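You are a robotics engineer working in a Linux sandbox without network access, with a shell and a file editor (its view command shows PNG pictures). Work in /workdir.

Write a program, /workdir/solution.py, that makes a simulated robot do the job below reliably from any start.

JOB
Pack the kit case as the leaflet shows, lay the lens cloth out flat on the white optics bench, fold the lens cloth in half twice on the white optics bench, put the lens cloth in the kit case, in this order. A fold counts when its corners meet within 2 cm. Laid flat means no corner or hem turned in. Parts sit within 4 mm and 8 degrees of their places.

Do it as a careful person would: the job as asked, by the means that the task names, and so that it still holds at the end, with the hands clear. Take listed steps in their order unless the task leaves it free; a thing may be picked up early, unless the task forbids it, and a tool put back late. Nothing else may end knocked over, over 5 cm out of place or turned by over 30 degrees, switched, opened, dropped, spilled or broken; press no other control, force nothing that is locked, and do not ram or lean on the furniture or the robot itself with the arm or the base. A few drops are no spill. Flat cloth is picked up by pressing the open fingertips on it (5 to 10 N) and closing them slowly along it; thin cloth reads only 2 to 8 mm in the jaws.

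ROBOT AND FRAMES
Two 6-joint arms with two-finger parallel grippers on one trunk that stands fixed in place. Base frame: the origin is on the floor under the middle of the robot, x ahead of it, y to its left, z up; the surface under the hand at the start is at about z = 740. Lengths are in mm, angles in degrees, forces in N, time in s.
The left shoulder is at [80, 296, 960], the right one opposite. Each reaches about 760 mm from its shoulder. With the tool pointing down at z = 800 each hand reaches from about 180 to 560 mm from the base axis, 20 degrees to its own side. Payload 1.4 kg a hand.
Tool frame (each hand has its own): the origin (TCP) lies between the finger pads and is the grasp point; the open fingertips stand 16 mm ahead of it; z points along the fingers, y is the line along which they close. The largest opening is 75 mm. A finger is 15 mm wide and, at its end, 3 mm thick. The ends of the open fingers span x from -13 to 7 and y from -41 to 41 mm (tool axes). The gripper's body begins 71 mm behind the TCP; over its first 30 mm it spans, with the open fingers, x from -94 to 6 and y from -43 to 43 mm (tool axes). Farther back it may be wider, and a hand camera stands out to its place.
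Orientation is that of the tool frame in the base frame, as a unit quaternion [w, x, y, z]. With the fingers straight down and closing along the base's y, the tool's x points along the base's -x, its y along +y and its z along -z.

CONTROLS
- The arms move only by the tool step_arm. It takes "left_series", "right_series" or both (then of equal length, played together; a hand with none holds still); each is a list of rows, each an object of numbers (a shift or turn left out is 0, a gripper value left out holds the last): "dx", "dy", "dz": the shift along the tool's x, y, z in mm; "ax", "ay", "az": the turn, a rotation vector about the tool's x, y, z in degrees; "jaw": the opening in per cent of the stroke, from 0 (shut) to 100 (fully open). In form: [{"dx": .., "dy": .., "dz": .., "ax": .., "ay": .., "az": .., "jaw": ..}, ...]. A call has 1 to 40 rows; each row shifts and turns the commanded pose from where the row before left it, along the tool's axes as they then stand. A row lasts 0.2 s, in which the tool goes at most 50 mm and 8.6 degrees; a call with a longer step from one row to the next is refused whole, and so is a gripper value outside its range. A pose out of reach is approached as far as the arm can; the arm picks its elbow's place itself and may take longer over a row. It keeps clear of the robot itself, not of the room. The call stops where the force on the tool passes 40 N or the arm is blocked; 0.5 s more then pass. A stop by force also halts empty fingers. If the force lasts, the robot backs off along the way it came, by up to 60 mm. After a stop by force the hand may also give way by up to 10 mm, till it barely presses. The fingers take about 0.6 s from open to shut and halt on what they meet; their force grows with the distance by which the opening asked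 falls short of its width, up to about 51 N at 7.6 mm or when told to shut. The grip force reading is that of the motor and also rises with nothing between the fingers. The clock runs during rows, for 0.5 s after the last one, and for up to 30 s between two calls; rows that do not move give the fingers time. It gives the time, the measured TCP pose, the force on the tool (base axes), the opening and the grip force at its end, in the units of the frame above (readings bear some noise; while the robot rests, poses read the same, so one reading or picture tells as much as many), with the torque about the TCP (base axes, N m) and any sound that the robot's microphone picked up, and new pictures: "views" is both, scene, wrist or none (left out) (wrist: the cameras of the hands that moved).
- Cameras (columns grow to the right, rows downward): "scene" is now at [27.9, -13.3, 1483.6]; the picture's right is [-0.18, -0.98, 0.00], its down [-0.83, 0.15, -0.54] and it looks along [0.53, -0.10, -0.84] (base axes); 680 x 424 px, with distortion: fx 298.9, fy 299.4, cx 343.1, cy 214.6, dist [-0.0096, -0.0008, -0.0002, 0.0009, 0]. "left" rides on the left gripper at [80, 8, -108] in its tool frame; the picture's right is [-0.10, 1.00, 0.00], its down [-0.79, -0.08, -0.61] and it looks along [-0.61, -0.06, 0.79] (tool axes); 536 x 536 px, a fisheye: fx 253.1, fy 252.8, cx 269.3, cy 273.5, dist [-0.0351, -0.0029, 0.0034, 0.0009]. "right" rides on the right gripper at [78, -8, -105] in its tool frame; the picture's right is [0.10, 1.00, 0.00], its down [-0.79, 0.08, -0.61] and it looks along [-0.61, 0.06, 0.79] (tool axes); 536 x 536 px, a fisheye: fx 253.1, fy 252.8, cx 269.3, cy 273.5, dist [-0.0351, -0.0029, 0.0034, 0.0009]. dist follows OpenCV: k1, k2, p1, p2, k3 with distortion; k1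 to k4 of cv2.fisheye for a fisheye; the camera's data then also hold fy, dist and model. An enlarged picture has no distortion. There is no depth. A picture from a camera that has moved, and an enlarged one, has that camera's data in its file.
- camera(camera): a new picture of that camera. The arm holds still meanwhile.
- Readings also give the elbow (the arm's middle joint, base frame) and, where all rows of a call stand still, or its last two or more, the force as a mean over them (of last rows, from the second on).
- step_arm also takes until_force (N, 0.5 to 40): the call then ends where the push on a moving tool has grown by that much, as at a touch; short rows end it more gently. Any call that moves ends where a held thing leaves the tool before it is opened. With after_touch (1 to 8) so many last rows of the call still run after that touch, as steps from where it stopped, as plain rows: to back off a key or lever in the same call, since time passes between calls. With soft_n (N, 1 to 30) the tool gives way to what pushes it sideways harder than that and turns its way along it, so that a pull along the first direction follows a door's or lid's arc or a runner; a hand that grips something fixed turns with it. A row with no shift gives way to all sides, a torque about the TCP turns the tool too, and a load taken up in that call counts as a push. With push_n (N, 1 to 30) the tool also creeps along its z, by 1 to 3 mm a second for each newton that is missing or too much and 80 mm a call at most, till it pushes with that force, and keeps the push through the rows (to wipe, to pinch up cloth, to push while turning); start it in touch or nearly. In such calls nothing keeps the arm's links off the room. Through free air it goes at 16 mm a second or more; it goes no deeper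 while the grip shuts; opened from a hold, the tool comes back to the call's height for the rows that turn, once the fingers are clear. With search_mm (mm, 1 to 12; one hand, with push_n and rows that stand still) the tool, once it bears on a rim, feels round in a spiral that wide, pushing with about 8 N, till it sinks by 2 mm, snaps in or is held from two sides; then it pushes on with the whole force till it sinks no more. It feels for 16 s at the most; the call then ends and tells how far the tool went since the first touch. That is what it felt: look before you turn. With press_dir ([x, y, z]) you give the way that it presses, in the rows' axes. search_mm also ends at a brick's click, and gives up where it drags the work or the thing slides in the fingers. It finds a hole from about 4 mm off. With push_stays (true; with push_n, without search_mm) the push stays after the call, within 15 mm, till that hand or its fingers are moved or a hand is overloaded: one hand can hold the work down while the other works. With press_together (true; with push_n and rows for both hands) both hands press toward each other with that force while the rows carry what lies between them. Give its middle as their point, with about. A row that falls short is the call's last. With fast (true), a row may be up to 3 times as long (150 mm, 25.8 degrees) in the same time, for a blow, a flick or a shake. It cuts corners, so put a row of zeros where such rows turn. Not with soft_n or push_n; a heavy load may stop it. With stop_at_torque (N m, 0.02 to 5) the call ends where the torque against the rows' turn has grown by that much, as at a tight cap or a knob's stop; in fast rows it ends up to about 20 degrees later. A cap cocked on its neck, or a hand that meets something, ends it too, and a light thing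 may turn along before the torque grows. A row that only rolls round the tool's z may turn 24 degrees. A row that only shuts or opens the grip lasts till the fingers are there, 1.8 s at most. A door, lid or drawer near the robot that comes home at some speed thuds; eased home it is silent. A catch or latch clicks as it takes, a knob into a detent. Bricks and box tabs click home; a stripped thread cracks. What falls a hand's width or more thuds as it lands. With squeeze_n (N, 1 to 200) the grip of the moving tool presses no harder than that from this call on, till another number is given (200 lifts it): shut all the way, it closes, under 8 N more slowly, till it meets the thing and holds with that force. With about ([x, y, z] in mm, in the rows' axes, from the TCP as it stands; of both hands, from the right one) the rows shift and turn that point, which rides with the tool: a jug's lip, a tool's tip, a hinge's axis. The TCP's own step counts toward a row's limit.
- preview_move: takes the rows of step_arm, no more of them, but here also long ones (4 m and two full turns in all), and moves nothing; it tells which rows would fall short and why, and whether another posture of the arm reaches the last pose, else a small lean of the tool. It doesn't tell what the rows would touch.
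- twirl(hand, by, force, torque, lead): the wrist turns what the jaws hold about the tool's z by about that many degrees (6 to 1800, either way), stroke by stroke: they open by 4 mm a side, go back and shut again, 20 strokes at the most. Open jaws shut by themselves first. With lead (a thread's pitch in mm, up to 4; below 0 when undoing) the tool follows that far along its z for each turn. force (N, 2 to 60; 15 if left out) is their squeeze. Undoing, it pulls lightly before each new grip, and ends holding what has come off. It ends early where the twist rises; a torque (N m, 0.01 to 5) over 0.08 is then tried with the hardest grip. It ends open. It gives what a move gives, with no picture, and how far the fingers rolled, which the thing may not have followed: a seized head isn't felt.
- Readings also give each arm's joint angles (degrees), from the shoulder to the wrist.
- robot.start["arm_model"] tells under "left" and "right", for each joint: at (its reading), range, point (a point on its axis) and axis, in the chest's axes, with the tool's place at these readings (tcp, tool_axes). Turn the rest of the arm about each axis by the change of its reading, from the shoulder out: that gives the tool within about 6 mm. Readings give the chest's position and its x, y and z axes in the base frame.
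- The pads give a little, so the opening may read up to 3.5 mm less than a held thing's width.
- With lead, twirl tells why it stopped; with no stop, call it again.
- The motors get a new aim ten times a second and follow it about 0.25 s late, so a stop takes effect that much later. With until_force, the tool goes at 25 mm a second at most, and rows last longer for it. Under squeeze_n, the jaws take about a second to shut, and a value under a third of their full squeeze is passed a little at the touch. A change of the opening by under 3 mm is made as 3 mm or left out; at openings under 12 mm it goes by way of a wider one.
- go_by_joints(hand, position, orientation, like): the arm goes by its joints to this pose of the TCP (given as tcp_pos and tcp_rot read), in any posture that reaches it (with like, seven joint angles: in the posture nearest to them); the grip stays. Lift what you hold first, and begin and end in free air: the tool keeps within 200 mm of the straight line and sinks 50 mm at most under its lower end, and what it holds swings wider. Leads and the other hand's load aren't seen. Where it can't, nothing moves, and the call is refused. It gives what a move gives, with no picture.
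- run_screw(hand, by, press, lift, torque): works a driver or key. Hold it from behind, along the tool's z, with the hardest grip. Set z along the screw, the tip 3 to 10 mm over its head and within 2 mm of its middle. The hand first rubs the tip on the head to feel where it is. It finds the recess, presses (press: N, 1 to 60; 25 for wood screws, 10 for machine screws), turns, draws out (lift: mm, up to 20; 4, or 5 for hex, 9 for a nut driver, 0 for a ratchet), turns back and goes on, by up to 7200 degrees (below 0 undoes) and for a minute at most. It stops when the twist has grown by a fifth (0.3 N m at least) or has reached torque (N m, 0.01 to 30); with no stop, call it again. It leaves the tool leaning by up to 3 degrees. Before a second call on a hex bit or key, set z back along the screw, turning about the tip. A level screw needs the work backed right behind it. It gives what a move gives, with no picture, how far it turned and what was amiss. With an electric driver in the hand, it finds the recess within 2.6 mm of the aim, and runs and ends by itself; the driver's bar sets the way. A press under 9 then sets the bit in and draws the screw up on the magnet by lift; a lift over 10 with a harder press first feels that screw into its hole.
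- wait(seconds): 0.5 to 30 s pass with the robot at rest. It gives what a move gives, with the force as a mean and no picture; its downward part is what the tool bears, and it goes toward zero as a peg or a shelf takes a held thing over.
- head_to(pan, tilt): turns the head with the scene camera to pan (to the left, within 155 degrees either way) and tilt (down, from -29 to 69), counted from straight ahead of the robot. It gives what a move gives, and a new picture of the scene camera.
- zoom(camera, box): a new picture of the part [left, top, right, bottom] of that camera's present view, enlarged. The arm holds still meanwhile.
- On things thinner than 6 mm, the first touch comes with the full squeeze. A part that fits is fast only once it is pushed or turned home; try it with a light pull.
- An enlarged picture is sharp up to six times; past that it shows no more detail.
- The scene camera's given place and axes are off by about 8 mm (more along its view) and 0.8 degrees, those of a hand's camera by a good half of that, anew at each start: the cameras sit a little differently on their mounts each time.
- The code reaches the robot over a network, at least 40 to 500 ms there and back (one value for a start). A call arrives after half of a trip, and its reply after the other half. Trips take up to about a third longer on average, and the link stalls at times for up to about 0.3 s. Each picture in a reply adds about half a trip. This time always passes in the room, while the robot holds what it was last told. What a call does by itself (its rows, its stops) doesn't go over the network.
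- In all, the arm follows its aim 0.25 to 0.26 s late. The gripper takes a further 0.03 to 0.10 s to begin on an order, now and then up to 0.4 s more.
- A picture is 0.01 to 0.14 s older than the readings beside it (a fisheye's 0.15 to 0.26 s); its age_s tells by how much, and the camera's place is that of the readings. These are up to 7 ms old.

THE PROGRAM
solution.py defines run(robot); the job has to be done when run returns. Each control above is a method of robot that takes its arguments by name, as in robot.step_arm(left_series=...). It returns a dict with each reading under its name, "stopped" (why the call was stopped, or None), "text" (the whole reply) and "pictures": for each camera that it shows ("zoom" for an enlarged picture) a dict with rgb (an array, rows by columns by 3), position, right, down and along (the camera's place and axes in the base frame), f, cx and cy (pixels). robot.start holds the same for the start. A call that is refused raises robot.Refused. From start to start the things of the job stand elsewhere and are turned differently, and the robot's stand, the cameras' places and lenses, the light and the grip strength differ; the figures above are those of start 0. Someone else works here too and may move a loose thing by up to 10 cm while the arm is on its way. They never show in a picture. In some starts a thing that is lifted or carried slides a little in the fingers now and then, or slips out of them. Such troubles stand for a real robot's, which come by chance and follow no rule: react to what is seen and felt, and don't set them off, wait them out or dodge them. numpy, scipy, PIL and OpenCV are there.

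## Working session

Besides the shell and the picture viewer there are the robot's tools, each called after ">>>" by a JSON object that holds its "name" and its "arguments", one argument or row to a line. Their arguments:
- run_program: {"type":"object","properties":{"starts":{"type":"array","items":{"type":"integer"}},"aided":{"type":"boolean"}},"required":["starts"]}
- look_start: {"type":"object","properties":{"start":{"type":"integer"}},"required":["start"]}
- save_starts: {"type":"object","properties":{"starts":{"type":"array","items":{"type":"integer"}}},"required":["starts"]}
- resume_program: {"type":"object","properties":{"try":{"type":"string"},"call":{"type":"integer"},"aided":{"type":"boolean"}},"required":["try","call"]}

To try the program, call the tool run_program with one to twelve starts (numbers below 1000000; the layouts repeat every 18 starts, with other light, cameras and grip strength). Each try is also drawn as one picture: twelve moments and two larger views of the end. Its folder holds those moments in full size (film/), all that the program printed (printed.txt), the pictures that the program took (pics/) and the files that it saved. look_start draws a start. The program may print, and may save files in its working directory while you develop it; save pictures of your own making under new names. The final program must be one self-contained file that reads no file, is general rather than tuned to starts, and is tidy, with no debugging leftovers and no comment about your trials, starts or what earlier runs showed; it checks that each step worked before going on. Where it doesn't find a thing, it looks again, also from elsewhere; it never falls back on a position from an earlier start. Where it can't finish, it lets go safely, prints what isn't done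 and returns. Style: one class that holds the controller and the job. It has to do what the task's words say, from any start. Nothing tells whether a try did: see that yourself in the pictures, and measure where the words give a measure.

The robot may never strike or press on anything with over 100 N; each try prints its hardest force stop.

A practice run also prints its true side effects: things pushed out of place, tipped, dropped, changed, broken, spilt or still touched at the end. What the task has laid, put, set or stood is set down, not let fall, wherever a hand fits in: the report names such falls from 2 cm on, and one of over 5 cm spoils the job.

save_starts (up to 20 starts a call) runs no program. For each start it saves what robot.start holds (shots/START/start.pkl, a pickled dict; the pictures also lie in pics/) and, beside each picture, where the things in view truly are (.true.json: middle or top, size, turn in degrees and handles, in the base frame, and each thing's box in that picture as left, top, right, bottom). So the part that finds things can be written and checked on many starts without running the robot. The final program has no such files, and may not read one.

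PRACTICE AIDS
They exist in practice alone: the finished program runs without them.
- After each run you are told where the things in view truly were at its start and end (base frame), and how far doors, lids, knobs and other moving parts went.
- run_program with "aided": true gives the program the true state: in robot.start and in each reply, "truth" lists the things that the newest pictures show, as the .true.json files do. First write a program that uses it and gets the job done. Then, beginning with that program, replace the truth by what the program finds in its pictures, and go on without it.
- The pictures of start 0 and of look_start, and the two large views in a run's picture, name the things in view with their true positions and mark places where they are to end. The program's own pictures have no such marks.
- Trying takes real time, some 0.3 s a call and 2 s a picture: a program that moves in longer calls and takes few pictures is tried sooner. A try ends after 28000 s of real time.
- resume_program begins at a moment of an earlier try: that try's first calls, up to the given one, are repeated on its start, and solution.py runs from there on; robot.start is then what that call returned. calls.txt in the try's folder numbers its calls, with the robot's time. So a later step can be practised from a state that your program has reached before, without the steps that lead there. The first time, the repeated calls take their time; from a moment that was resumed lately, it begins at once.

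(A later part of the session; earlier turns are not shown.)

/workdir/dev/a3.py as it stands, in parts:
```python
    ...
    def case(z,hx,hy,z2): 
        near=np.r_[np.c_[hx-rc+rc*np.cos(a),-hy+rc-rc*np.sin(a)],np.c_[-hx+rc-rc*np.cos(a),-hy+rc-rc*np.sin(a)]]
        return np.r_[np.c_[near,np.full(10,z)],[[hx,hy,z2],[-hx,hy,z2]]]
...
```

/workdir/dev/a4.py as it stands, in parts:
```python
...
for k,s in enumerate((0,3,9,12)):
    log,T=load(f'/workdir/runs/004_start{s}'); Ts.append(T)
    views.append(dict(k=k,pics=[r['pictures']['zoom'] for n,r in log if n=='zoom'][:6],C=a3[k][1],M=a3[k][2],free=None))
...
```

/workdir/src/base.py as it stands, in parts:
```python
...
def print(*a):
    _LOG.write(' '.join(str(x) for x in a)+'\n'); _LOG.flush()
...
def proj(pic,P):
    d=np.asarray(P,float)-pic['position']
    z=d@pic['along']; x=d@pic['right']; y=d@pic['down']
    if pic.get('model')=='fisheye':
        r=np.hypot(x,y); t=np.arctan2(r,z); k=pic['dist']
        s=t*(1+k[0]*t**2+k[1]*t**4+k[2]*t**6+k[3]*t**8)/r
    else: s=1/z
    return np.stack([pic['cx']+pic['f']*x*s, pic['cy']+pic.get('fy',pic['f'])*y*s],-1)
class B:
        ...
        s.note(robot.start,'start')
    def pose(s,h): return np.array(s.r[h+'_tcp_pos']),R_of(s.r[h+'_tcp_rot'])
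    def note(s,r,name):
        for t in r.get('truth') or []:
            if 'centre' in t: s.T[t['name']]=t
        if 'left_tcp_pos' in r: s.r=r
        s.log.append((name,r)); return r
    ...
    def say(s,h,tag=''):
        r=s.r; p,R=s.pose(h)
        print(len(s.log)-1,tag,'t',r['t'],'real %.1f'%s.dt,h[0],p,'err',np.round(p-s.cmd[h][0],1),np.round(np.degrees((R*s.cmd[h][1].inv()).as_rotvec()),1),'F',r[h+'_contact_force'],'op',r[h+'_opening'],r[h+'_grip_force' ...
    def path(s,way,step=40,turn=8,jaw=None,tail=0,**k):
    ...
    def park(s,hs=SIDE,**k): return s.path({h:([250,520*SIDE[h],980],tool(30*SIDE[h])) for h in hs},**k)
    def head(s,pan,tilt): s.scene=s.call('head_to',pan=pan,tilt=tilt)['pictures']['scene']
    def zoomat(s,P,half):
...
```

```bash
cd /workdir; mv src/base.py exp/base.py
cat > src/00_head.py <<'E'
"""Packs the vision kit, then spreads the lens cloth, folds it twice and stows it in the case.

The arms' readings are off by degrees, so one Kalman filter holds the errors of arms and cameras
together with the poses of all things. It is fed with outlines seen in the pictures.
Lengths are in mm and angles in degrees, joint angles in radians. Poses are 4 x 4 matrices.
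"""
import itertools

import cv2
import numpy as np
from scipy import ndimage

BENCH = 740.0
SIDE = {"left": 1, "right": -1}
UP = np.array([0.0, 0.0, 1.0])


def unit(v):
    v = np.asarray(v, float)
    return v / (np.linalg.norm(v, axis=-1, keepdims=True) + 1e-12)


def length(v):
    return np.linalg.norm(v, axis=-1)


def heading(v):
    return np.degrees(np.arctan2(v[1], v[0]))


def toward(angle):
    return np.array([np.cos(np.radians(angle)), np.sin(np.radians(angle)), 0.0])


def wrap(angle, period=360.0):
    return (angle + period / 2) % period - period / 2


def at_height(point, z):
    return np.array([point[0], point[1], z], float)


def turn(vector):
    return cv2.Rodrigues(np.radians(np.asarray(vector, float)))[0]


def turn_vector(matrix):
    return np.degrees(cv2.Rodrigues(np.ascontiguousarray(matrix))[0].ravel())


def frame(position=(0, 0, 0), axes=None):
    pose = np.eye(4)
    pose[:3, 3] = position
    if axes is not None:
        pose[:3, :3] = axes
    return pose


def nudge(six):
    return frame(six[:3], turn(six[3:]))


def inverse(pose):
    return frame(-pose[:3, 3] @ pose[:3, :3], pose[:3, :3].T)


def apply(pose, points):
    return np.asarray(points, float) @ pose[:3, :3].T + pose[:3, 3]


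def shifted(pose, shift):
    return frame(pose[:3, 3] + shift, pose[:3, :3])


def gap(start, end):
    """The shift and the turn, in base axes, that lead from one pose to another."""
    return end[:3, 3] - start[:3, 3], turn_vector(end[:3, :3] @ start[:3, :3].T)


def blend(start, end, share):
    shift, twist = gap(start, end)
    return frame(start[:3, 3] + share * shift, turn(share * twist) @ start[:3, :3])


def tool_axes(yaw, tilt=0.0, roll=0.0):
    """Fingers down; tilt swings their tips toward the heading yaw, roll to the left of it."""
    return turn(UP * yaw) @ turn([roll, 0, 0]) @ turn([0, 180 - tilt, 0])


def ring(radius, z):
    angles = np.linspace(0, 2 * np.pi, 32, endpoint=False)
    return np.c_[radius * np.cos(angles), radius * np.sin(angles), np.full(32, z)]


def box(xs, ys, zs):
    return np.array(list(itertools.product(xs, ys, zs)), float)


def rounded_square(half, radius, z):
    arc = ring(radius, z)[1::2]
    return arc + np.sign(arc) * [half - radius, half - radius, 0]


# Things are unions of convex pieces. Their origin is the middle of the underside.
SHAPES = {
    "case": [box((72, 148), (-110, 110), (0, 34)),
             np.r_[rounded_square(108.4, 6, 0.5), rounded_square(109.6, 7, 33.7)] - [38, 0, 0]],
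    "camera": [box((-14.4, 14.4), (-14.4, 14.4), (0, 37.9)), np.r_[ring(13.7, 38), ring(13.7, 50)]],
    "lens": [np.r_[ring(16.6, 0), ring(17.05, 30), ring(17.05, 44), ring(14.2, 50)]],
    "dust cap": [np.r_[ring(17.1, 0), ring(17.1, 15), ring(16.1, 16)]],
    "lens cap": [np.r_[ring(18, 0), ring(18, 15), ring(17, 16)]],
}
PARTS = ("camera", "lens", "dust cap", "lens cap")
CAPS = {"dust cap": "camera", "lens cap": "lens"}

# The gripper in its tool frame; a finger's y counts from its pad outward.
FINGER_END = np.r_[box((-5.5, 5.5), (0, 1.8), (16,)), box((-8, 7), (0, 2.3), (14,)),
                   box((-31, 7), (0, 6.7), (-9,))]
FINGER_ROOT = np.r_[box((-33, 8), (-1, 8), (-8,)), box((-94, 8), (-1, 35), (-70,))]
GRIPPER = [box((-96, 10), (-50, 50), (-105, -68)), box((-80, -10), (-34, 34), (-200, -100))]
SHOULDER = np.array([60.0, 300.0, 960.0])
LINKS = (264.0, 252.3, 74.0)
WRIST_TO_TCP = np.array([44.5, 0.0, 166.2])
MID_POSTURE = np.array([0.0, 0.5, 1.2, 0.9, 0.0, 0.0])


def joints(hand, pose):
    """Joint angles for a tool pose: yaw, three pitches, wrist swing and roll."""
    x, z = pose[:3, 0], pose[:3, 2]
    wrist = apply(pose, -WRIST_TO_TCP) - SHOULDER * [1, SIDE[hand], 1]
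    yaw = np.arctan2(wrist[1], wrist[0])
    out = np.array([np.cos(yaw), np.sin(yaw), 0])
    across = np.array([-out[1], out[0], 0])
    last = np.arctan2(z @ out, z[2]) % (2 * np.pi)
    reach, rise = wrist @ out - 20 - LINKS[2] * np.sin(last), wrist[2] - LINKS[2] * np.cos(last)
    upper, fore = LINKS[:2]
    elbow = np.arccos(np.clip((reach ** 2 + rise ** 2 - upper ** 2 - fore ** 2) / (2 * upper * fore), -1, 1))
    lift = np.arctan2(reach, rise) - np.arctan2(fore * np.sin(elbow), upper + fore * np.cos(elbow))
    unrolled = np.cos(last) * out - np.sin(last) * UP
    roll = np.arctan2(-unrolled @ pose[:3, 1], unrolled @ x)
    return np.array([yaw, lift, elbow, last - lift - elbow, np.arcsin(np.clip(z @ across, -1, 1)), roll])


def chain(hand, q):
    """The tool pose for these joint angles, and a point and the axis of each joint."""
    out = np.array([np.cos(q[0]), np.sin(q[0]), 0])
    across = np.array([-out[1], out[0], 0])
    points = [SHOULDER * [1, SIDE[hand], 1]]
    points.append(points[0] + 20 * out)
    for pitch, link in zip(np.cumsum(q[1:4]), LINKS):
        along = np.sin(pitch) * out + np.cos(pitch) * UP
        points.append(points[-1] + link * along)
    x = np.cos(pitch) * out - np.sin(pitch) * UP
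    y, z = np.cos(q[4]) * across - np.sin(q[4]) * along, np.cos(q[4]) * along + np.sin(q[4]) * across
    axes = np.array([np.cos(q[5]) * x + np.sin(q[5]) * y, np.cos(q[5]) * y - np.sin(q[5]) * x, z]).T
    pose = frame(points[-1] + axes @ WRIST_TO_TCP, axes)
    return pose, np.array(points + points[-1:]), np.array([UP, across, across, across, -x, z])


def slack(hand, pose):
    """How many degrees the tightest joint is from its limit in this pose."""
    q = np.degrees(joints(hand, pose))
    return min(q[2] - 18, 152 - q[2], q[1] + 60, 86 - abs(q[3]), 80 - abs(q[4]), 115 - abs(q[5]))


def to_pixels(view, points):
    """Projects points that are given in the camera's own frame."""
    x, y, z = np.moveaxis(points, -1, 0)
    k = view.get("dist", (0, 0, 0, 0))
    radius = np.hypot(x, y) + 1e-9
    if view.get("model") == "fisheye":
        t = np.minimum(np.arctan2(radius, z), 1.6)
        scale = t * (1 + k[0] * t ** 2 + k[1] * t ** 4 + k[2] * t ** 6 + k[3] * t ** 8) / radius
    else:
        t = np.minimum(radius / np.maximum(z, 1e-3), 2.0)
        scale = t * (1 + k[0] * t ** 2 + k[1] * t ** 4) / radius
    return np.stack([view["cx"] - 0.5 + view["f"] * x * scale,
                     view["cy"] - 0.5 + view.get("fy", view["f"]) * y * scale], -1)


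def to_rays(view, pixels):
    """Unit rays through pixels, in the camera's own frame."""
    pixels = np.asarray(pixels, float)
    x = (pixels[..., 0] + 0.5 - view["cx"]) / view["f"]
    y = (pixels[..., 1] + 0.5 - view["cy"]) / view.get("fy", view["f"])
    fisheye = view.get("model") == "fisheye"
    k = view.get("dist", (0, 0, 0, 0))
    t = radius = np.hypot(x, y) + 1e-9
    for _ in range(6):
        t = radius / (1 + k[0] * t ** 2 + k[1] * t ** 4 + fisheye * (k[2] * t ** 6 + k[3] * t ** 8))
    angle = t if fisheye else np.arctan(t)
    return np.stack([x / radius * np.sin(angle), y / radius * np.sin(angle), np.cos(angle)], -1)


def in_picture(view, pixels, margin=4):
    size = np.array(view["rgb"].shape[1::-1])
    inside = ((pixels > margin) & (pixels < size - 1 - margin)).all(-1)
    if view.get("model") == "fisheye":
        inside &= length(pixels - [view["cx"], view["cy"]]) < size[0] / 2 - 6 - margin
    return inside


def sample(image, pixels, order=1):
    return ndimage.map_coordinates(image, [pixels[..., 1], pixels[..., 0]], order=order, mode="nearest")


def blur(image, sigma):
    return cv2.GaussianBlur(np.asarray(image, np.float32), (0, 0), sigma)


def disc(radius):
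    return cv2.getStructuringElement(cv2.MORPH_ELLIPSE, (2 * int(radius) + 1,) * 2)


def silhouette(corners):
    """The corners of a convex piece that lie on its outline as seen from the origin, in order."""
    axis = unit(unit(corners).mean(0))
    right = unit(np.cross([0.01, 1, 0.02], axis))
    flat = np.c_[corners @ right, corners @ np.cross(axis, right)] / np.maximum(corners @ axis, 1)[:, None]
    return cv2.convexHull((1000 * flat).astype(np.float32), returnPoints=False)[:, 0]


def beyond_outline(rim, rays):
    """The angle (radians) by which rays pass outside of an outline; below 0 they hit the piece."""
    return -(rays @ unit(np.cross(rim, np.roll(rim, -1, 0))).T).min(-1)


E
cat > src/10_core.py <<'E'
class KitPacker:
    def __init__(self, robot):
        self.robot = robot
        self.reply = robot.start
        self.random = np.random.default_rng(0)
        self.mean, self.cov, self.slots = np.zeros(0), np.zeros((0, 0)), {}
        self.things = {}
        self.aim = {hand: self.read_pose(hand) for hand in SIDE}
        self.aim_known = {hand: True for hand in SIDE}
        self.posture = {hand: joints(hand, self.aim[hand]) for hand in SIDE}
        self.scene = self.view(robot.start, "scene")
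        self.reset("scene mount", [6, 6, 10, 0.6, 0.6, 0.6])
        for hand in SIDE:
            self.reset(hand + " mount", [3, 3, 5, 0.4, 0.4, 0.4])
            self.reset(hand + " zero", [1.5, 1.5, 2.5, 2.5, 2.5, 1.5])
            self.reset(hand + " gain", [0.6, 1, 1, 1, 0.6, 0.3])
            self.reset(hand + " base", [10, 6, 5, 0.4, 0.8, 0.2])
            self.reset(hand + " play", self.PLAY)

    # ------------------------------------------------------------------ calls and pictures

    def call(self, control, **arguments):
        reply = getattr(self.robot, control)(**arguments)
        if "left_tcp_pos" in reply:
            self.reply = reply
            for hand in SIDE:
                posture = joints(hand, self.read_pose(hand))
                self.forget_play(hand, length(posture - self.posture[hand]))
                self.posture[hand] = posture
        return reply

    def read_pose(self, hand):
        w, *xyz = self.reply[hand + "_tcp_rot"]
        angle = 2 * np.degrees(np.arctan2(length(xyz), w))
        return frame(self.reply[hand + "_tcp_pos"], turn(unit(xyz) * angle))

    def opening(self, hand):
        return self.reply[hand + "_opening"]

    @staticmethod
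    def view(reply, camera, key=None):
        return dict(reply["pictures"][key or camera], camera=camera)

    def picture(self, camera):
        return self.view(self.call("camera", camera=camera), camera)

    def face(self, point):
        way = np.asarray(point) - [0, 0, self.scene["position"][2]]
        tilt = np.clip(np.degrees(np.arctan2(-way[2], length(way[:2]) - 30)), 0, 66)
        self.scene = self.view(self.call("head_to", pan=float(heading(way)), tilt=float(tilt)), "scene")

    def close_up(self, points):
        """An enlarged picture of the scene camera that just holds these points."""
        if not in_picture(self.scene, self.project(self.scene, points), 12).all():
            self.face(np.mean(points, 0))
        pixels = self.project(self.scene, points)
        size = np.array(self.scene["rgb"].shape[1::-1])
        half = size / 2 * np.clip((np.ptp(pixels, axis=0) / size).max(), 1 / 7, 1)
        middle = np.clip((pixels.min(0) + pixels.max(0)) / 2, half, size - half)
        edges = [int(round(v)) for v in np.r_[middle - half, middle + half]]
        return self.view(self.call("zoom", camera="scene", box=edges), "scene", "zoom")

    # ------------------------------------------------------------------ the filter

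    PLAY = np.array([1.0, 1.0, 1.0, 0.25, 0.25, 0.25])

    def reset(self, name, spread):
        """Starts the six error terms of this name anew."""
        if name not in self.slots:
            self.slots[name] = np.arange(6) + len(self.mean)
            self.mean, self.cov = np.pad(self.mean, (0, 6)), np.pad(self.cov, (0, 6))
        slot = self.slots[name]
        self.mean[slot] = self.cov[slot] = self.cov[:, slot] = 0
        self.doubt(name, spread)

    def doubt(self, name, spread):
        slot = self.slots[name]
        self.cov[slot, slot] += np.square(spread)

    def forget_play(self, hand, travel):
        """What the arm's model leaves unexplained holds only near the posture where it was seen."""
        slot, kept = self.slots[hand + " play"], np.exp(-travel / 0.7)
        self.mean[slot] *= kept
        self.cov[slot] *= kept
        self.cov[:, slot] *= kept
        self.doubt(hand + " play", self.PLAY * np.sqrt(1 - kept ** 2))

    def put(self, name, pose, spread, parent=None):
        """Notes that a thing is about at this pose, and rides with a hand or another thing if given."""
        self.things[name] = (parent, inverse(self.pose(parent)) @ pose)
        self.reset(name, spread)

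    def true_pose(self, hand, posture, mean):
        zero, gain, base, play = (mean[self.slots[hand + term]] for term in (" zero", " gain", " base", " play"))
        pose = chain(hand, posture + np.radians(zero + gain * (posture - MID_POSTURE)))[0]
        foot = SHOULDER * [1, SIDE[hand], 1]
        return shifted(nudge(base) @ shifted(pose, -foot), foot) @ nudge(play)

    def pose(self, name, mean=None):
        """The true pose of a hand or a thing."""
        mean = self.mean if mean is None else mean
        if name is None:
            return np.eye(4)
        if name in SIDE:
            return self.true_pose(name, self.posture[name], mean)
        parent, pose = self.things[name]
        return self.pose(parent, mean) @ pose @ nudge(mean[self.slots[name]])

    def place(self, name):
        return self.pose(name)[:3, 3]

    def terms(self, name):
        """The filter's entries on which the pose of a hand or a thing depends."""
        if name in SIDE:
            return [i for term in (" zero", " gain", " base", " play") for i in self.slots[name + term]]
        return list(self.slots[name]) + self.terms(self.things[name][0]) if name in self.things else []

    def eye(self, view, mean=None):
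        """The true pose of the camera that took a picture; a hand must not have moved since."""
        mean = self.mean if mean is None else mean
        camera = view["camera"]
        if "mount" not in view:
            axes = turn(turn_vector(np.array([view["right"], view["down"], view["along"]], float).T))
            view["mount"] = frame(view["position"], axes)
            if camera in SIDE:
                view["mount"] = inverse(self.read_pose(camera)) @ view["mount"]
        carrier = self.pose(camera if camera in SIDE else None, mean)
        return carrier @ view["mount"] @ nudge(mean[self.slots[camera + " mount"]])

    def project(self, view, points):
        return to_pixels(view, apply(inverse(self.eye(view)), points))

    def on_level(self, view, pixels, z=BENCH):
        """Where the rays through these pixels meet a level plane."""
        eye = self.eye(view)
        rays = to_rays(view, pixels) @ eye[:3, :3].T
        return eye[:3, 3] + rays * ((z - eye[2, 3]) / np.minimum(rays[..., 2:], -1e-3))

    def absorb(self, terms, step, information):
        """Takes over a fit that moved these terms by step and gained this information on them."""
        prior = self.cov[np.ix_(terms, terms)]
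        link = self.cov[:, terms]
        self.mean = self.mean + link @ np.linalg.solve(prior + 1e-9 * np.eye(len(terms)), step)
        self.cov = self.cov - link @ np.linalg.solve(np.eye(len(terms)) + information @ prior, information) @ link.T
        self.cov = (self.cov + self.cov.T) / 2

    # ------------------------------------------------------------------ outlines

    def pieces(self, name):
        """The convex pieces of a thing or of a hand's finger ends, in its own frame."""
        if name in SIDE:
            return [(FINGER_END + [0, self.opening(name) / 2, 0]) * [1, side, 1] for side in (1, -1)]
        return SHAPES[name]

    def hand_bulk(self, hand, opening):
        """Generous convex pieces round a gripper and, last, its camera, in the tool frame."""
        roots = [(FINGER_ROOT + [0, opening / 2, 0]) * [1, side, 1] for side in (1, -1)]
        return roots + GRIPPER + [box((-10, 108), 8 * SIDE[hand] + np.array([-15, 15]), (-140, -98))]

    def robot_bulk(self, camera):
        """Convex pieces of the robot that may hide things from a camera, in the base frame."""
        bulk = []
        for hand in SIDE:
            pieces = self.hand_bulk(hand, self.opening(hand))
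            bulk += [apply(self.pose(hand), piece) for piece in (pieces[:-1] if hand == camera else pieces)]
            if hand != camera:
                points, cube = chain(hand, self.posture[hand])[1], box(*[(-48, 48)] * 3)
                bulk += [np.r_[cube + a, cube + b, cube + a + 50 * UP] for a, b in zip(points[1:4], points[2:5])]
        return bulk

    def hidden(self, view, points):
        """Which points the robot itself hides in a picture."""
        from_base = inverse(self.eye(view))
        rays = unit(apply(from_base, points))
        rims = [apply(from_base, piece) for piece in self.robot_bulk(view["camera"])]
        return np.any([beyond_outline(rim[silhouette(rim)], rays) < 0 for rim in rims], 0)

    def outline(self, view, names, mean):
        """Points on the free outlines of these things: owner, place and tangent in the owner's frame."""
        from_base = inverse(self.eye(view, mean))
        rims = []
        for name in list(self.things) + list(SIDE):
            relative = from_base @ self.pose(name, mean)
            for piece in self.pieces(name):
                rims.append((name, relative, piece[silhouette(apply(relative, piece))]))
        bulk = [apply(inverse(self.eye(view)), piece) for piece in self.robot_bulk(view["camera"])]
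        screens = [(name, apply(relative, rim)) for name, relative, rim in rims]
        screens += [(None, piece[silhouette(piece)]) for piece in bulk]
        owners, places, tangents = [], [], []
        for index, (name, relative, rim) in enumerate(rims):
            if name not in names:
                continue
            sides = np.roll(rim, -1, 0) - rim
            run = np.r_[0, np.cumsum(length(sides))]
            marks = np.arange(0.5, run[-1], 7.0 if name == "case" else 2.5)
            side = np.searchsorted(run, marks) - 1
            along = unit(sides)[side]
            points = rim[side] + along * (marks - run[side])[:, None]
            seen = apply(relative, points)
            free = in_picture(view, to_pixels(view, seen))
            for other, (screen_name, screen) in enumerate(screens):
                shows_before = name in CAPS and screen_name in ("case", CAPS[name])
                if other != index and not shows_before:
                    free &= beyond_outline(screen, unit(seen)) > 3 / view["f"]
            owners += [names.index(name)] * int(free.sum())
            places.append(points[free])
            tangents.append(along[free])
        return np.array(owners, int), np.vstack(places), np.vstack(tangents)

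    @staticmethod
    def shades(view):
        """Two images, in linear light, that rise outward across the outline of dark things and of caps."""
        if "shades" not in view:
            light = blur((view["rgb"] / 255.0) ** 2.2, 0.7)
            light /= np.percentile(light[::4, ::4], 90, axis=(0, 1)).astype(np.float32) + 1e-3
            view["shades"] = light.min(2), light[..., 2] - light[..., 0]
        return view["shades"]

    def find_edges(self, view, pixels, normals, coloured, reach):
        """How far along each normal the nearest strong edge lies, and whether there is one."""
        steps = np.arange(-reach.max() - 3, reach.max() + 3.1, 0.5)
        track = pixels[:, None] + normals[:, None] * steps[:, None]
        dark, tinted = self.shades(view)
        profile = np.where(coloured[:, None], sample(tinted, track), sample(dark, track))
        slope, steps = profile[:, 6:-2] - profile[:, 2:-6], steps[4:-4]
        near = np.exp(-0.5 * (steps / (1.3 * reach[:, None])) ** 2) * (np.abs(steps) <= reach[:, None])
        best, rows = np.clip(np.argmax(slope * near, 1), 1, len(steps) - 2), np.arange(len(pixels))
        before, peak, after = (slope[rows, best + i] for i in (-1, 0, 1))
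        offset = steps[best] + np.clip(0.25 * (before - after) / np.minimum(before - 2 * peak + after, -1e-6), -0.5, 0.5)
        clear = coloured | (profile[rows, best + 8] > 1.5 * profile[rows, best])
        return offset, clear & (peak > 0.05) & (peak >= np.maximum(before, after))

    def match(self, view, names, terms, start, reaches):
        """Pulls the outlines onto the picture's edges, searching less widely each round."""
        def relatives(mean):
            from_base = inverse(self.eye(view, mean))
            return np.array([(from_base @ self.pose(name, mean))[:3] for name in names])

        def moved(step):
            mean = self.mean.copy()
            mean[terms] += step
            return mean

        prior = self.cov[np.ix_(terms, terms)]
        stiffness = np.linalg.inv(prior + 1e-9 * np.eye(len(terms)))
        step = start
        slopes = np.array([relatives(moved(step + 0.01 * e)) for e in np.eye(len(terms))])
        slopes = (slopes - relatives(moved(step))) / 0.01
        for number, widest in enumerate(reaches):
            if number % 2 == 0:
                owner, places, tangents = self.outline(view, names, moved(step))
                if len(owner) < 6:
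                    return None
                places = np.c_[places, np.ones(len(owner))]
                coloured = np.array([name in CAPS for name in names])[owner]
                shifts = np.einsum("tnij,nj->nit", slopes[:, owner], places)
            relative = relatives(moved(step))[owner]
            seen = np.einsum("nij,nj->ni", relative, places)
            pixels = to_pixels(view, seen)
            lens = np.stack([to_pixels(view, seen + 0.01 * e) - pixels for e in np.eye(3)], -1) / 0.01
            normals = unit(np.einsum("nij,njk,nk->ni", lens, relative[:, :, :3], tangents))[:, ::-1] * [1, -1]
            flow = lens @ shifts
            jacobian = np.einsum("ni,nit->nt", normals, flow)
            noise = np.hypot(0.5, 0.45 * view["f"] / length(seen))
            spread = np.sqrt(((jacobian @ prior) * jacobian).sum(1))
            reach = np.minimum(3 * spread, widest) + 2.5 * noise
            offset, found = self.find_edges(view, pixels, normals, coloured, reach)
            for _ in range(4):
                weight = found / (1 + (offset / (0.4 * reach)) ** 2) ** 2 / (0.7 * reach) ** 2
                information = jacobian.T @ (jacobian * weight[:, None])
                change = np.linalg.solve(information + stiffness, jacobian.T @ (weight * offset) - stiffness @ step)
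                step, offset = step + change, offset - jacobian @ change
        hit = found & (np.abs(offset) < 1.3 * noise)
        counts = {name: (int(hit[owner == i].sum()), int((owner == i).sum())) for i, name in enumerate(names)}
        return dict(step=step, information=information, counts=counts, pixels=pixels, normals=normals, flow=flow,
                    coloured=coloured, score=hit.sum() - 0.3 * (~hit).sum() - 0.3 * step @ stiffness @ step)

    def likely_starts(self, view, terms, fit, count):
        """Draws from the filter's doubt the steps that lay the outlines best on the blurred picture."""
        values, vectors = np.linalg.eigh(self.cov[np.ix_(terms, terms)])
        steps = 1.2 * (self.random.normal(size=(3000, len(terms))) * np.sqrt(np.maximum(values, 0))) @ vectors.T
        pixels = fit["pixels"][::2] + np.einsum("nit,st->sni", fit["flow"][::2], steps)
        across = 5 * fit["normals"][::2]
        dark, tinted = (sample(image, pixels + across, 0) - sample(image, pixels - across, 0)
                        for image in (blur(shade, 4) for shade in self.shades(view)))
        score = np.clip(np.where(fit["coloured"][::2], 2 * tinted, dark), -0.1, 0.3).sum(1)
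        return steps[np.argsort(-score)[:count]]

    def observe(self, view, names=None, starts=0):
        """Fits the outlines of things to a picture and updates the filter.

        Returns for each thing in view the share of its outline that was found. Things that do not
        fit are left out of the update. With starts, that many other first guesses are tried too.
        """
        own = [view["camera"]] if view["camera"] in SIDE else []
        names = list(self.things if names is None else names) + own
        shares = {}
        while names:
            terms = set(self.slots[view["camera"] + " mount"])
            terms = sorted(terms.union(*(self.terms(name) for name in names + own)))
            guesses = [np.zeros(len(terms))]
            if starts:
                first = self.match(view, names, terms, guesses[0], (0,))
                guesses += list(self.likely_starts(view, terms, first, starts)) if first else []
            fits = [self.match(view, names, terms, guess, (14, 10, 6, 3, 1, 0, 0)) for guess in guesses]
            fit = max(filter(None, fits), key=lambda f: f["score"], default=None)
            if fit is None:
                break
            shares.update({name: hits / count for name, (hits, count) in fit["counts"].items() if count >= 8})
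            wrong = [name for name in names if shares.get(name, 1) < 0.45]
            if not wrong:
                self.absorb(terms, fit["step"], fit["information"])
                break
            names = [name for name in names if name not in wrong]
        return shares

E
cat > dev/lib.py <<'E'
import glob, pickle, os, time, sys
os.environ['OMP_NUM_THREADS']=os.environ['OPENBLAS_NUM_THREADS']='1'
_src=''.join(open(f).read() for f in sorted(glob.glob('/workdir/src/[0-9]*.py')))
open('/tmp/_sol.py','w').write(_src)
exec(compile(_src,'/tmp/_sol.py','exec'))
np.set_printoptions(precision=1,suppress=True,linewidth=170)
TN={'case':'kit case','camera':'vision camera','lens':'camera lens','dust cap':'dust cap','lens cap':'lens cap'}
def load(d):
    log=pickle.load(open(d+'/log.pkl','rb')); T={}
    for n,r in log:
        for t in r.get('truth') or []:
            if 'centre' in t or 'bench' in t['name']: T.setdefault(t['name'],t)
    return log,T
class Fake:
    Refused=ValueError
    def __init__(s,start): s.start=start; s.next=None
    def any(s): return s.next
def feed(k,r): k.robot.next=r; k.call('any')
def overlay(k,view,names=None,z=2):
    names=names or list(k.things)+list(SIDE)
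    im=cv2.resize(view['rgb'],None,fx=z,fy=z,interpolation=cv2.INTER_CUBIC)
    o,P,_=k.outline(view,names,k.mean)
    for i,n in enumerate(names):
        for u in k.project(view,apply(k.pose(n),P[o==i])): cv2.circle(im,(int(((u[0]+.5)*z-.5)*16),int(((u[1]+.5)*z-.5)*16)),14,(0,255,0),-1,cv2.LINE_AA,4)
    return im
def show(ims,cols=3,out='/workdir/dev/m.png'):
    H=max(i.shape[0] for i in ims);W=max(i.shape[1] for i in ims); cols=min(cols,len(ims))
    M=np.zeros((H*((len(ims)+cols-1)//cols),W*cols,3),np.uint8)
    for j,i in enumerate(ims): M[j//cols*H:,j%cols*W:][:i.shape[0],:i.shape[1]]=i if i.ndim==3 else i[...,None]
    cv2.imwrite(out,M[...,::-1])
E
cat > dev/t1.py <<'E'
from lib import *
ims=[]
for s in map(int,sys.argv[1:]):
    log,T=load(f'/workdir/runs/004_start{s}')
    k=KitPacker(Fake(log[0][1]))
    for n,t in TN.items(): k.put(n,frame(at_height(T[t]['centre'],BENCH),turn(UP*(T[t]['yaw']+90))),[4,4,0,0,0,3 if n in('case','camera') else 0])
    nz=0; first={}; inn={'left':[],'right':[]}; sh=[]; tt=[]; fin=[]
    for name,r in log[1:]:
        feed(k,r)
        if name=='zoom':
            nz+=1; v=k.view(r,'scene','zoom')
            if nz<=6:
                o=k.observe(v,starts=4*(nz==1))
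                if nz==1: print(s,{a:round(b,2) for a,b in o.items()})
            else:
                m,c=k.mean.copy(),k.cov.copy(); a=k.pose(h); k.doubt(h+' play',[2,2,2,0,0,0]); o=k.observe(v,[h])
                if o.get(h,0)>.5: fin.append(np.r_[gap(a,k.pose(h))[0]@a[:3,:3],o[h]])
                k.mean,k.cov=m,c
        for hh in SIDE:
            if hh in r.get('pictures',{}):
                h=hh; first[h]=first.get(h,0)+1
                if first[h]<3: continue
                v=k.view(r,h); a=k.pose(h); t0=time.time(); o=k.observe(v,starts=6*(first[h]<5)); tt.append(time.time()-t0)
                inn[h].append(np.r_[gap(a,k.pose(h))]); sh.append([o.get(n,np.nan) for n in list(TN)+[h]])
                if first[h] in(4,) and h=='right': ims.append(overlay(k,v,z=1.6))
    for h in SIDE: print(' ',h,'first',inn[h][0],inn[h][1],'rms later',np.sqrt(np.mean(np.square(inn[h][4:]),0)).round(2).tolist(),'mount',k.mean[k.slots[h+' mount']])
    print('  shares',np.nanmean(sh,0).round(2).tolist(),np.nanmin(sh,0).round(2).tolist(),'time %.2f %.2f'%(np.median(tt),max(tt)),'fingers in scene',len(fin),np.mean(fin,0),np.std(fin,0))
    print('  err',[(k.place(n)-T[t]['centre'])[:2].round(1).tolist() for n,t in TN.items()],'yaw %.2f'%heading(k.pose('case')[:3,0]),k.mean[:6])
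show(ims[:2])
E
cd dev; python3 t1.py 0 3 9 12
```

```text
0 {'case': 0.65, 'lens cap': 0.54}
  left first [ -5.7   4.5 -14.6   0.5   2.1   1.5] [ 2.6  2.  14.  -1.5 -1.1 -1. ] rms later [0.62, 0.62, 0.53, 0.14, 0.11, 0.19] mount [-2.7 -4.3  6.2  0.1 -0.2 -0.2]
  right first [-3.5 -2.1  7.6  0.8 -0.6  0.8] [-2.6 -7.5  2.3 -0.5 -0.7 -0.1] rms later [0.82, 0.79, 0.49, 0.1, 0.14, 0.16] mount [ -0.5   0.5 -12.1   0.7  -0.1   0. ]
  shares [0.41, 0.8, 0.81, 0.66, 0.42, 0.72] [0.1, 0.04, 0.56, 0.44, 0.07, 0.07] time 0.17 1.43 fingers in scene 19 [-0.1  0.6  0.   0.7] [1.5 1.9 0.8 0.1]
  err [[2.7, -6.4], [1.2, 1.1], [-2.0, 1.8], [-1.0, 1.9], [-0.1, -0.5]] yaw 0.22 [ -4.   -4.  -11.9   0.2   0.1  -0.3]
3 {'case': 0.72, 'camera': 0.97, 'lens': 0.96, 'dust cap': 0.8}
  left first [-2.2  0.9 -6.7 -1.2  1.2  1. ] [1.  2.3 1.7 0.  0.1 0. ] rms later [0.95, 0.6, 0.5, 0.13, 0.08, 0.18] mount [-0.9 -4.3  3.1  0.2  0.4 -0.2]
  right first [ 0.3 -5.2  0.3 -1.2  1.7 -0.3] [ 0.2  1.1  2.1  0.6 -0.9  0.2] rms later [0.58, 0.74, 0.34, 0.1, 0.08, 0.17] mount [ 0.4  1.  -3.6 -0.2 -0.   0.1]
  shares [0.69, 0.85, 0.87, 0.73, 0.6, 0.56] [0.24, 0.65, 0.66, 0.5, 0.25, 0.1] time 0.13 1.47 fingers in scene 19 [-0.3  0.1 -0.1  0.8] [1.4 0.8 0.9 0.1]
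  err [[-1.3, -0.2], [-0.3, 0.0], [0.0, 0.1], [-0.1, -0.0], [0.3, 1.1]] yaw -0.20 [ 5.2 -1.8  2.1 -0.3  0.2 -0.1]
9 {'case': 0.65, 'camera': 0.75, 'lens': 0.91, 'dust cap': 0.67}
  left first [-0.4  1.1  1.5 -0.3 -1.2  0.4] [-2.3  0.2  0.4 -0.1 -0.2  0. ] rms later [0.64, 1.0, 0.71, 0.13, 0.13, 0.17] mount [-0.8  0.2  5.  -0.4 -0.3 -0.2]
  right first [-8.4 -4.7  0.7  1.3  1.4  0.2] [ 1.9  5.3  2.6  0.1 -1.1  0.4] rms later [0.39, 0.73, 0.62, 0.15, 0.11, 0.1] mount [ 1.  -6.4 -4.8  0.1  0.2 -0.1]
  shares [0.68, 0.86, 0.86, 0.76, 0.64, 0.53] [0.17, 0.68, 0.65, 0.58, 0.43, 0.12] time 0.17 1.34 fingers in scene 20 [-0.3 -0.6  0.1  0.7] [0.8 0.7 0.6 0.1]
  err [[-1.5, -0.7], [0.0, -0.3], [-0.4, -0.4], [-0.2, -0.1], [0.3, -0.6]] yaw -0.27 [-4.7 -2.7 10.  -0.6 -0.3 -0.4]
12 {'case': 0.72, 'lens': 0.88, 'dust cap': 0.69, 'lens cap': 0.67}
  left first [ 0.1  5.  -1.8  3.2  1.  -0.4] [ 0.7  1.1 -1.1  0.3 -0.   0.2] rms later [0.8, 0.88, 0.48, 0.13, 0.08, 0.2] mount [ 1.4 -1.  -2.1  0.2  0.1  0.1]
  right first [-5.  14.3  1.9  3.4 -4.  -2.6] [ 1.2 -4.9  3.6 -0.5 -1.2  0.2] rms later [0.81, 0.68, 0.6, 0.12, 0.07, 0.14] mount [ 1.3  3.3  3.6 -0.3  0.   0.5]
  shares [0.76, 0.81, 0.89, 0.69, 0.58, 0.77] [0.23, 0.59, 0.73, 0.0, 0.31, 0.16] time 0.11 0.95 fingers in scene 17 [-0.3 -0.5  0.   0.8] [0.8 0.7 0.5 0.1]
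  err [[0.6, 0.0], [0.8, 0.8], [1.4, 0.6], [1.2, 0.6], [0.7, 0.5]] yaw -0.03 [-0.6  4.1 -6.7 -0.6 -0.2  0.2]
```

View /workdir/dev/m.png

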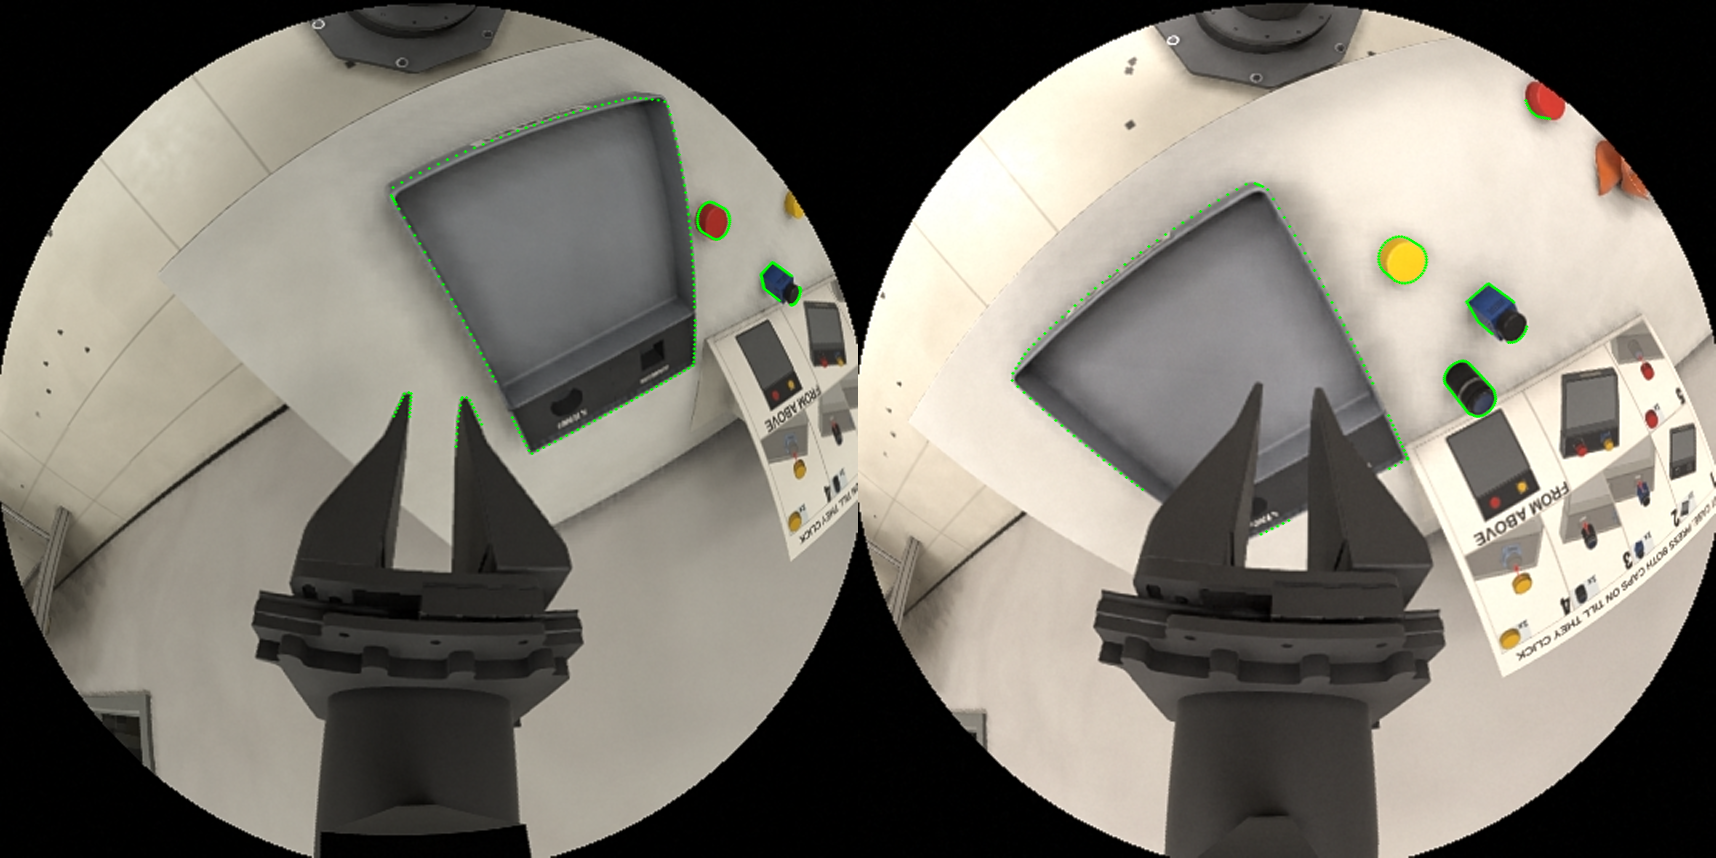

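```bash
cd /workdir/dev; cat >> lib.py <<'E'
def whisk(k,view,names=None,z=2,gain=8,reach=4):
    names=names or list(k.things)+list(SIDE)
    im=cv2.resize(view['rgb'],None,fx=z,fy=z,interpolation=cv2.INTER_CUBIC)
    o,P,D=k.outline(view,names,k.mean); px=lambda u:tuple(int(((c+.5)*z-.5)*16) for c in u)
    for i,n in enumerate(names):
        if not (o==i).any(): continue
        u=k.project(view,apply(k.pose(n),P[o==i])); nn=unit(k.project(view,apply(k.pose(n),P[o==i]+.1*D[o==i]))-u)[:,::-1]*[1,-1]
        off,ok=k.find_edges(view,u,nn,np.full(len(u),n in CAPS),np.full(len(u),float(reach)))
        for a,b,c,d in zip(u,nn,off,ok):
            if d: cv2.line(im,px(a),px(a+b*c*gain),(0,255,0),1,cv2.LINE_AA,4)
            else: cv2.circle(im,px(a),18,(0,0,255),-1,cv2.LINE_AA,4)
    return im
E
cat > t2.py <<'E'
from lib import *
ims=[]
for s in (0,12):
    log,T=load(f'/workdir/runs/004_start{s}')
    k=KitPacker(Fake(log[0][1]))
    for n,t in TN.items(): k.put(n,frame(at_height(T[t]['centre'],BENCH),turn(UP*(T[t]['yaw']+90))),[4,4,0,0,0,3 if n in('case','camera') else 0])
    for name,r in log[1:4]: feed(k,r)
    v=k.view(r,'scene','zoom'); print(k.observe(v,starts=4),k.mean[:6],np.sqrt(np.diag(k.cov))[:6])
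    ims.append(whisk(k,v,z=2)[:,160:1120])
show(ims)
E
python3 t2.py
```

```text
{'case': 0.6533333333333333, 'lens cap': 0.543859649122807} [ -3.   -2.4 -16.4   0.2  -0.1  -0.1] [4.3 3.7 2.  0.2 0.3 0.5]
{'case': 0.7243589743589743, 'lens': 0.8823529411764706, 'dust cap': 0.6909090909090909, 'lens cap': 0.6666666666666666} [-0.9  4.1 -6.7 -0.6 -0.1  0.1] [4.1 2.8 1.9 0.2 0.3 0.4]
```

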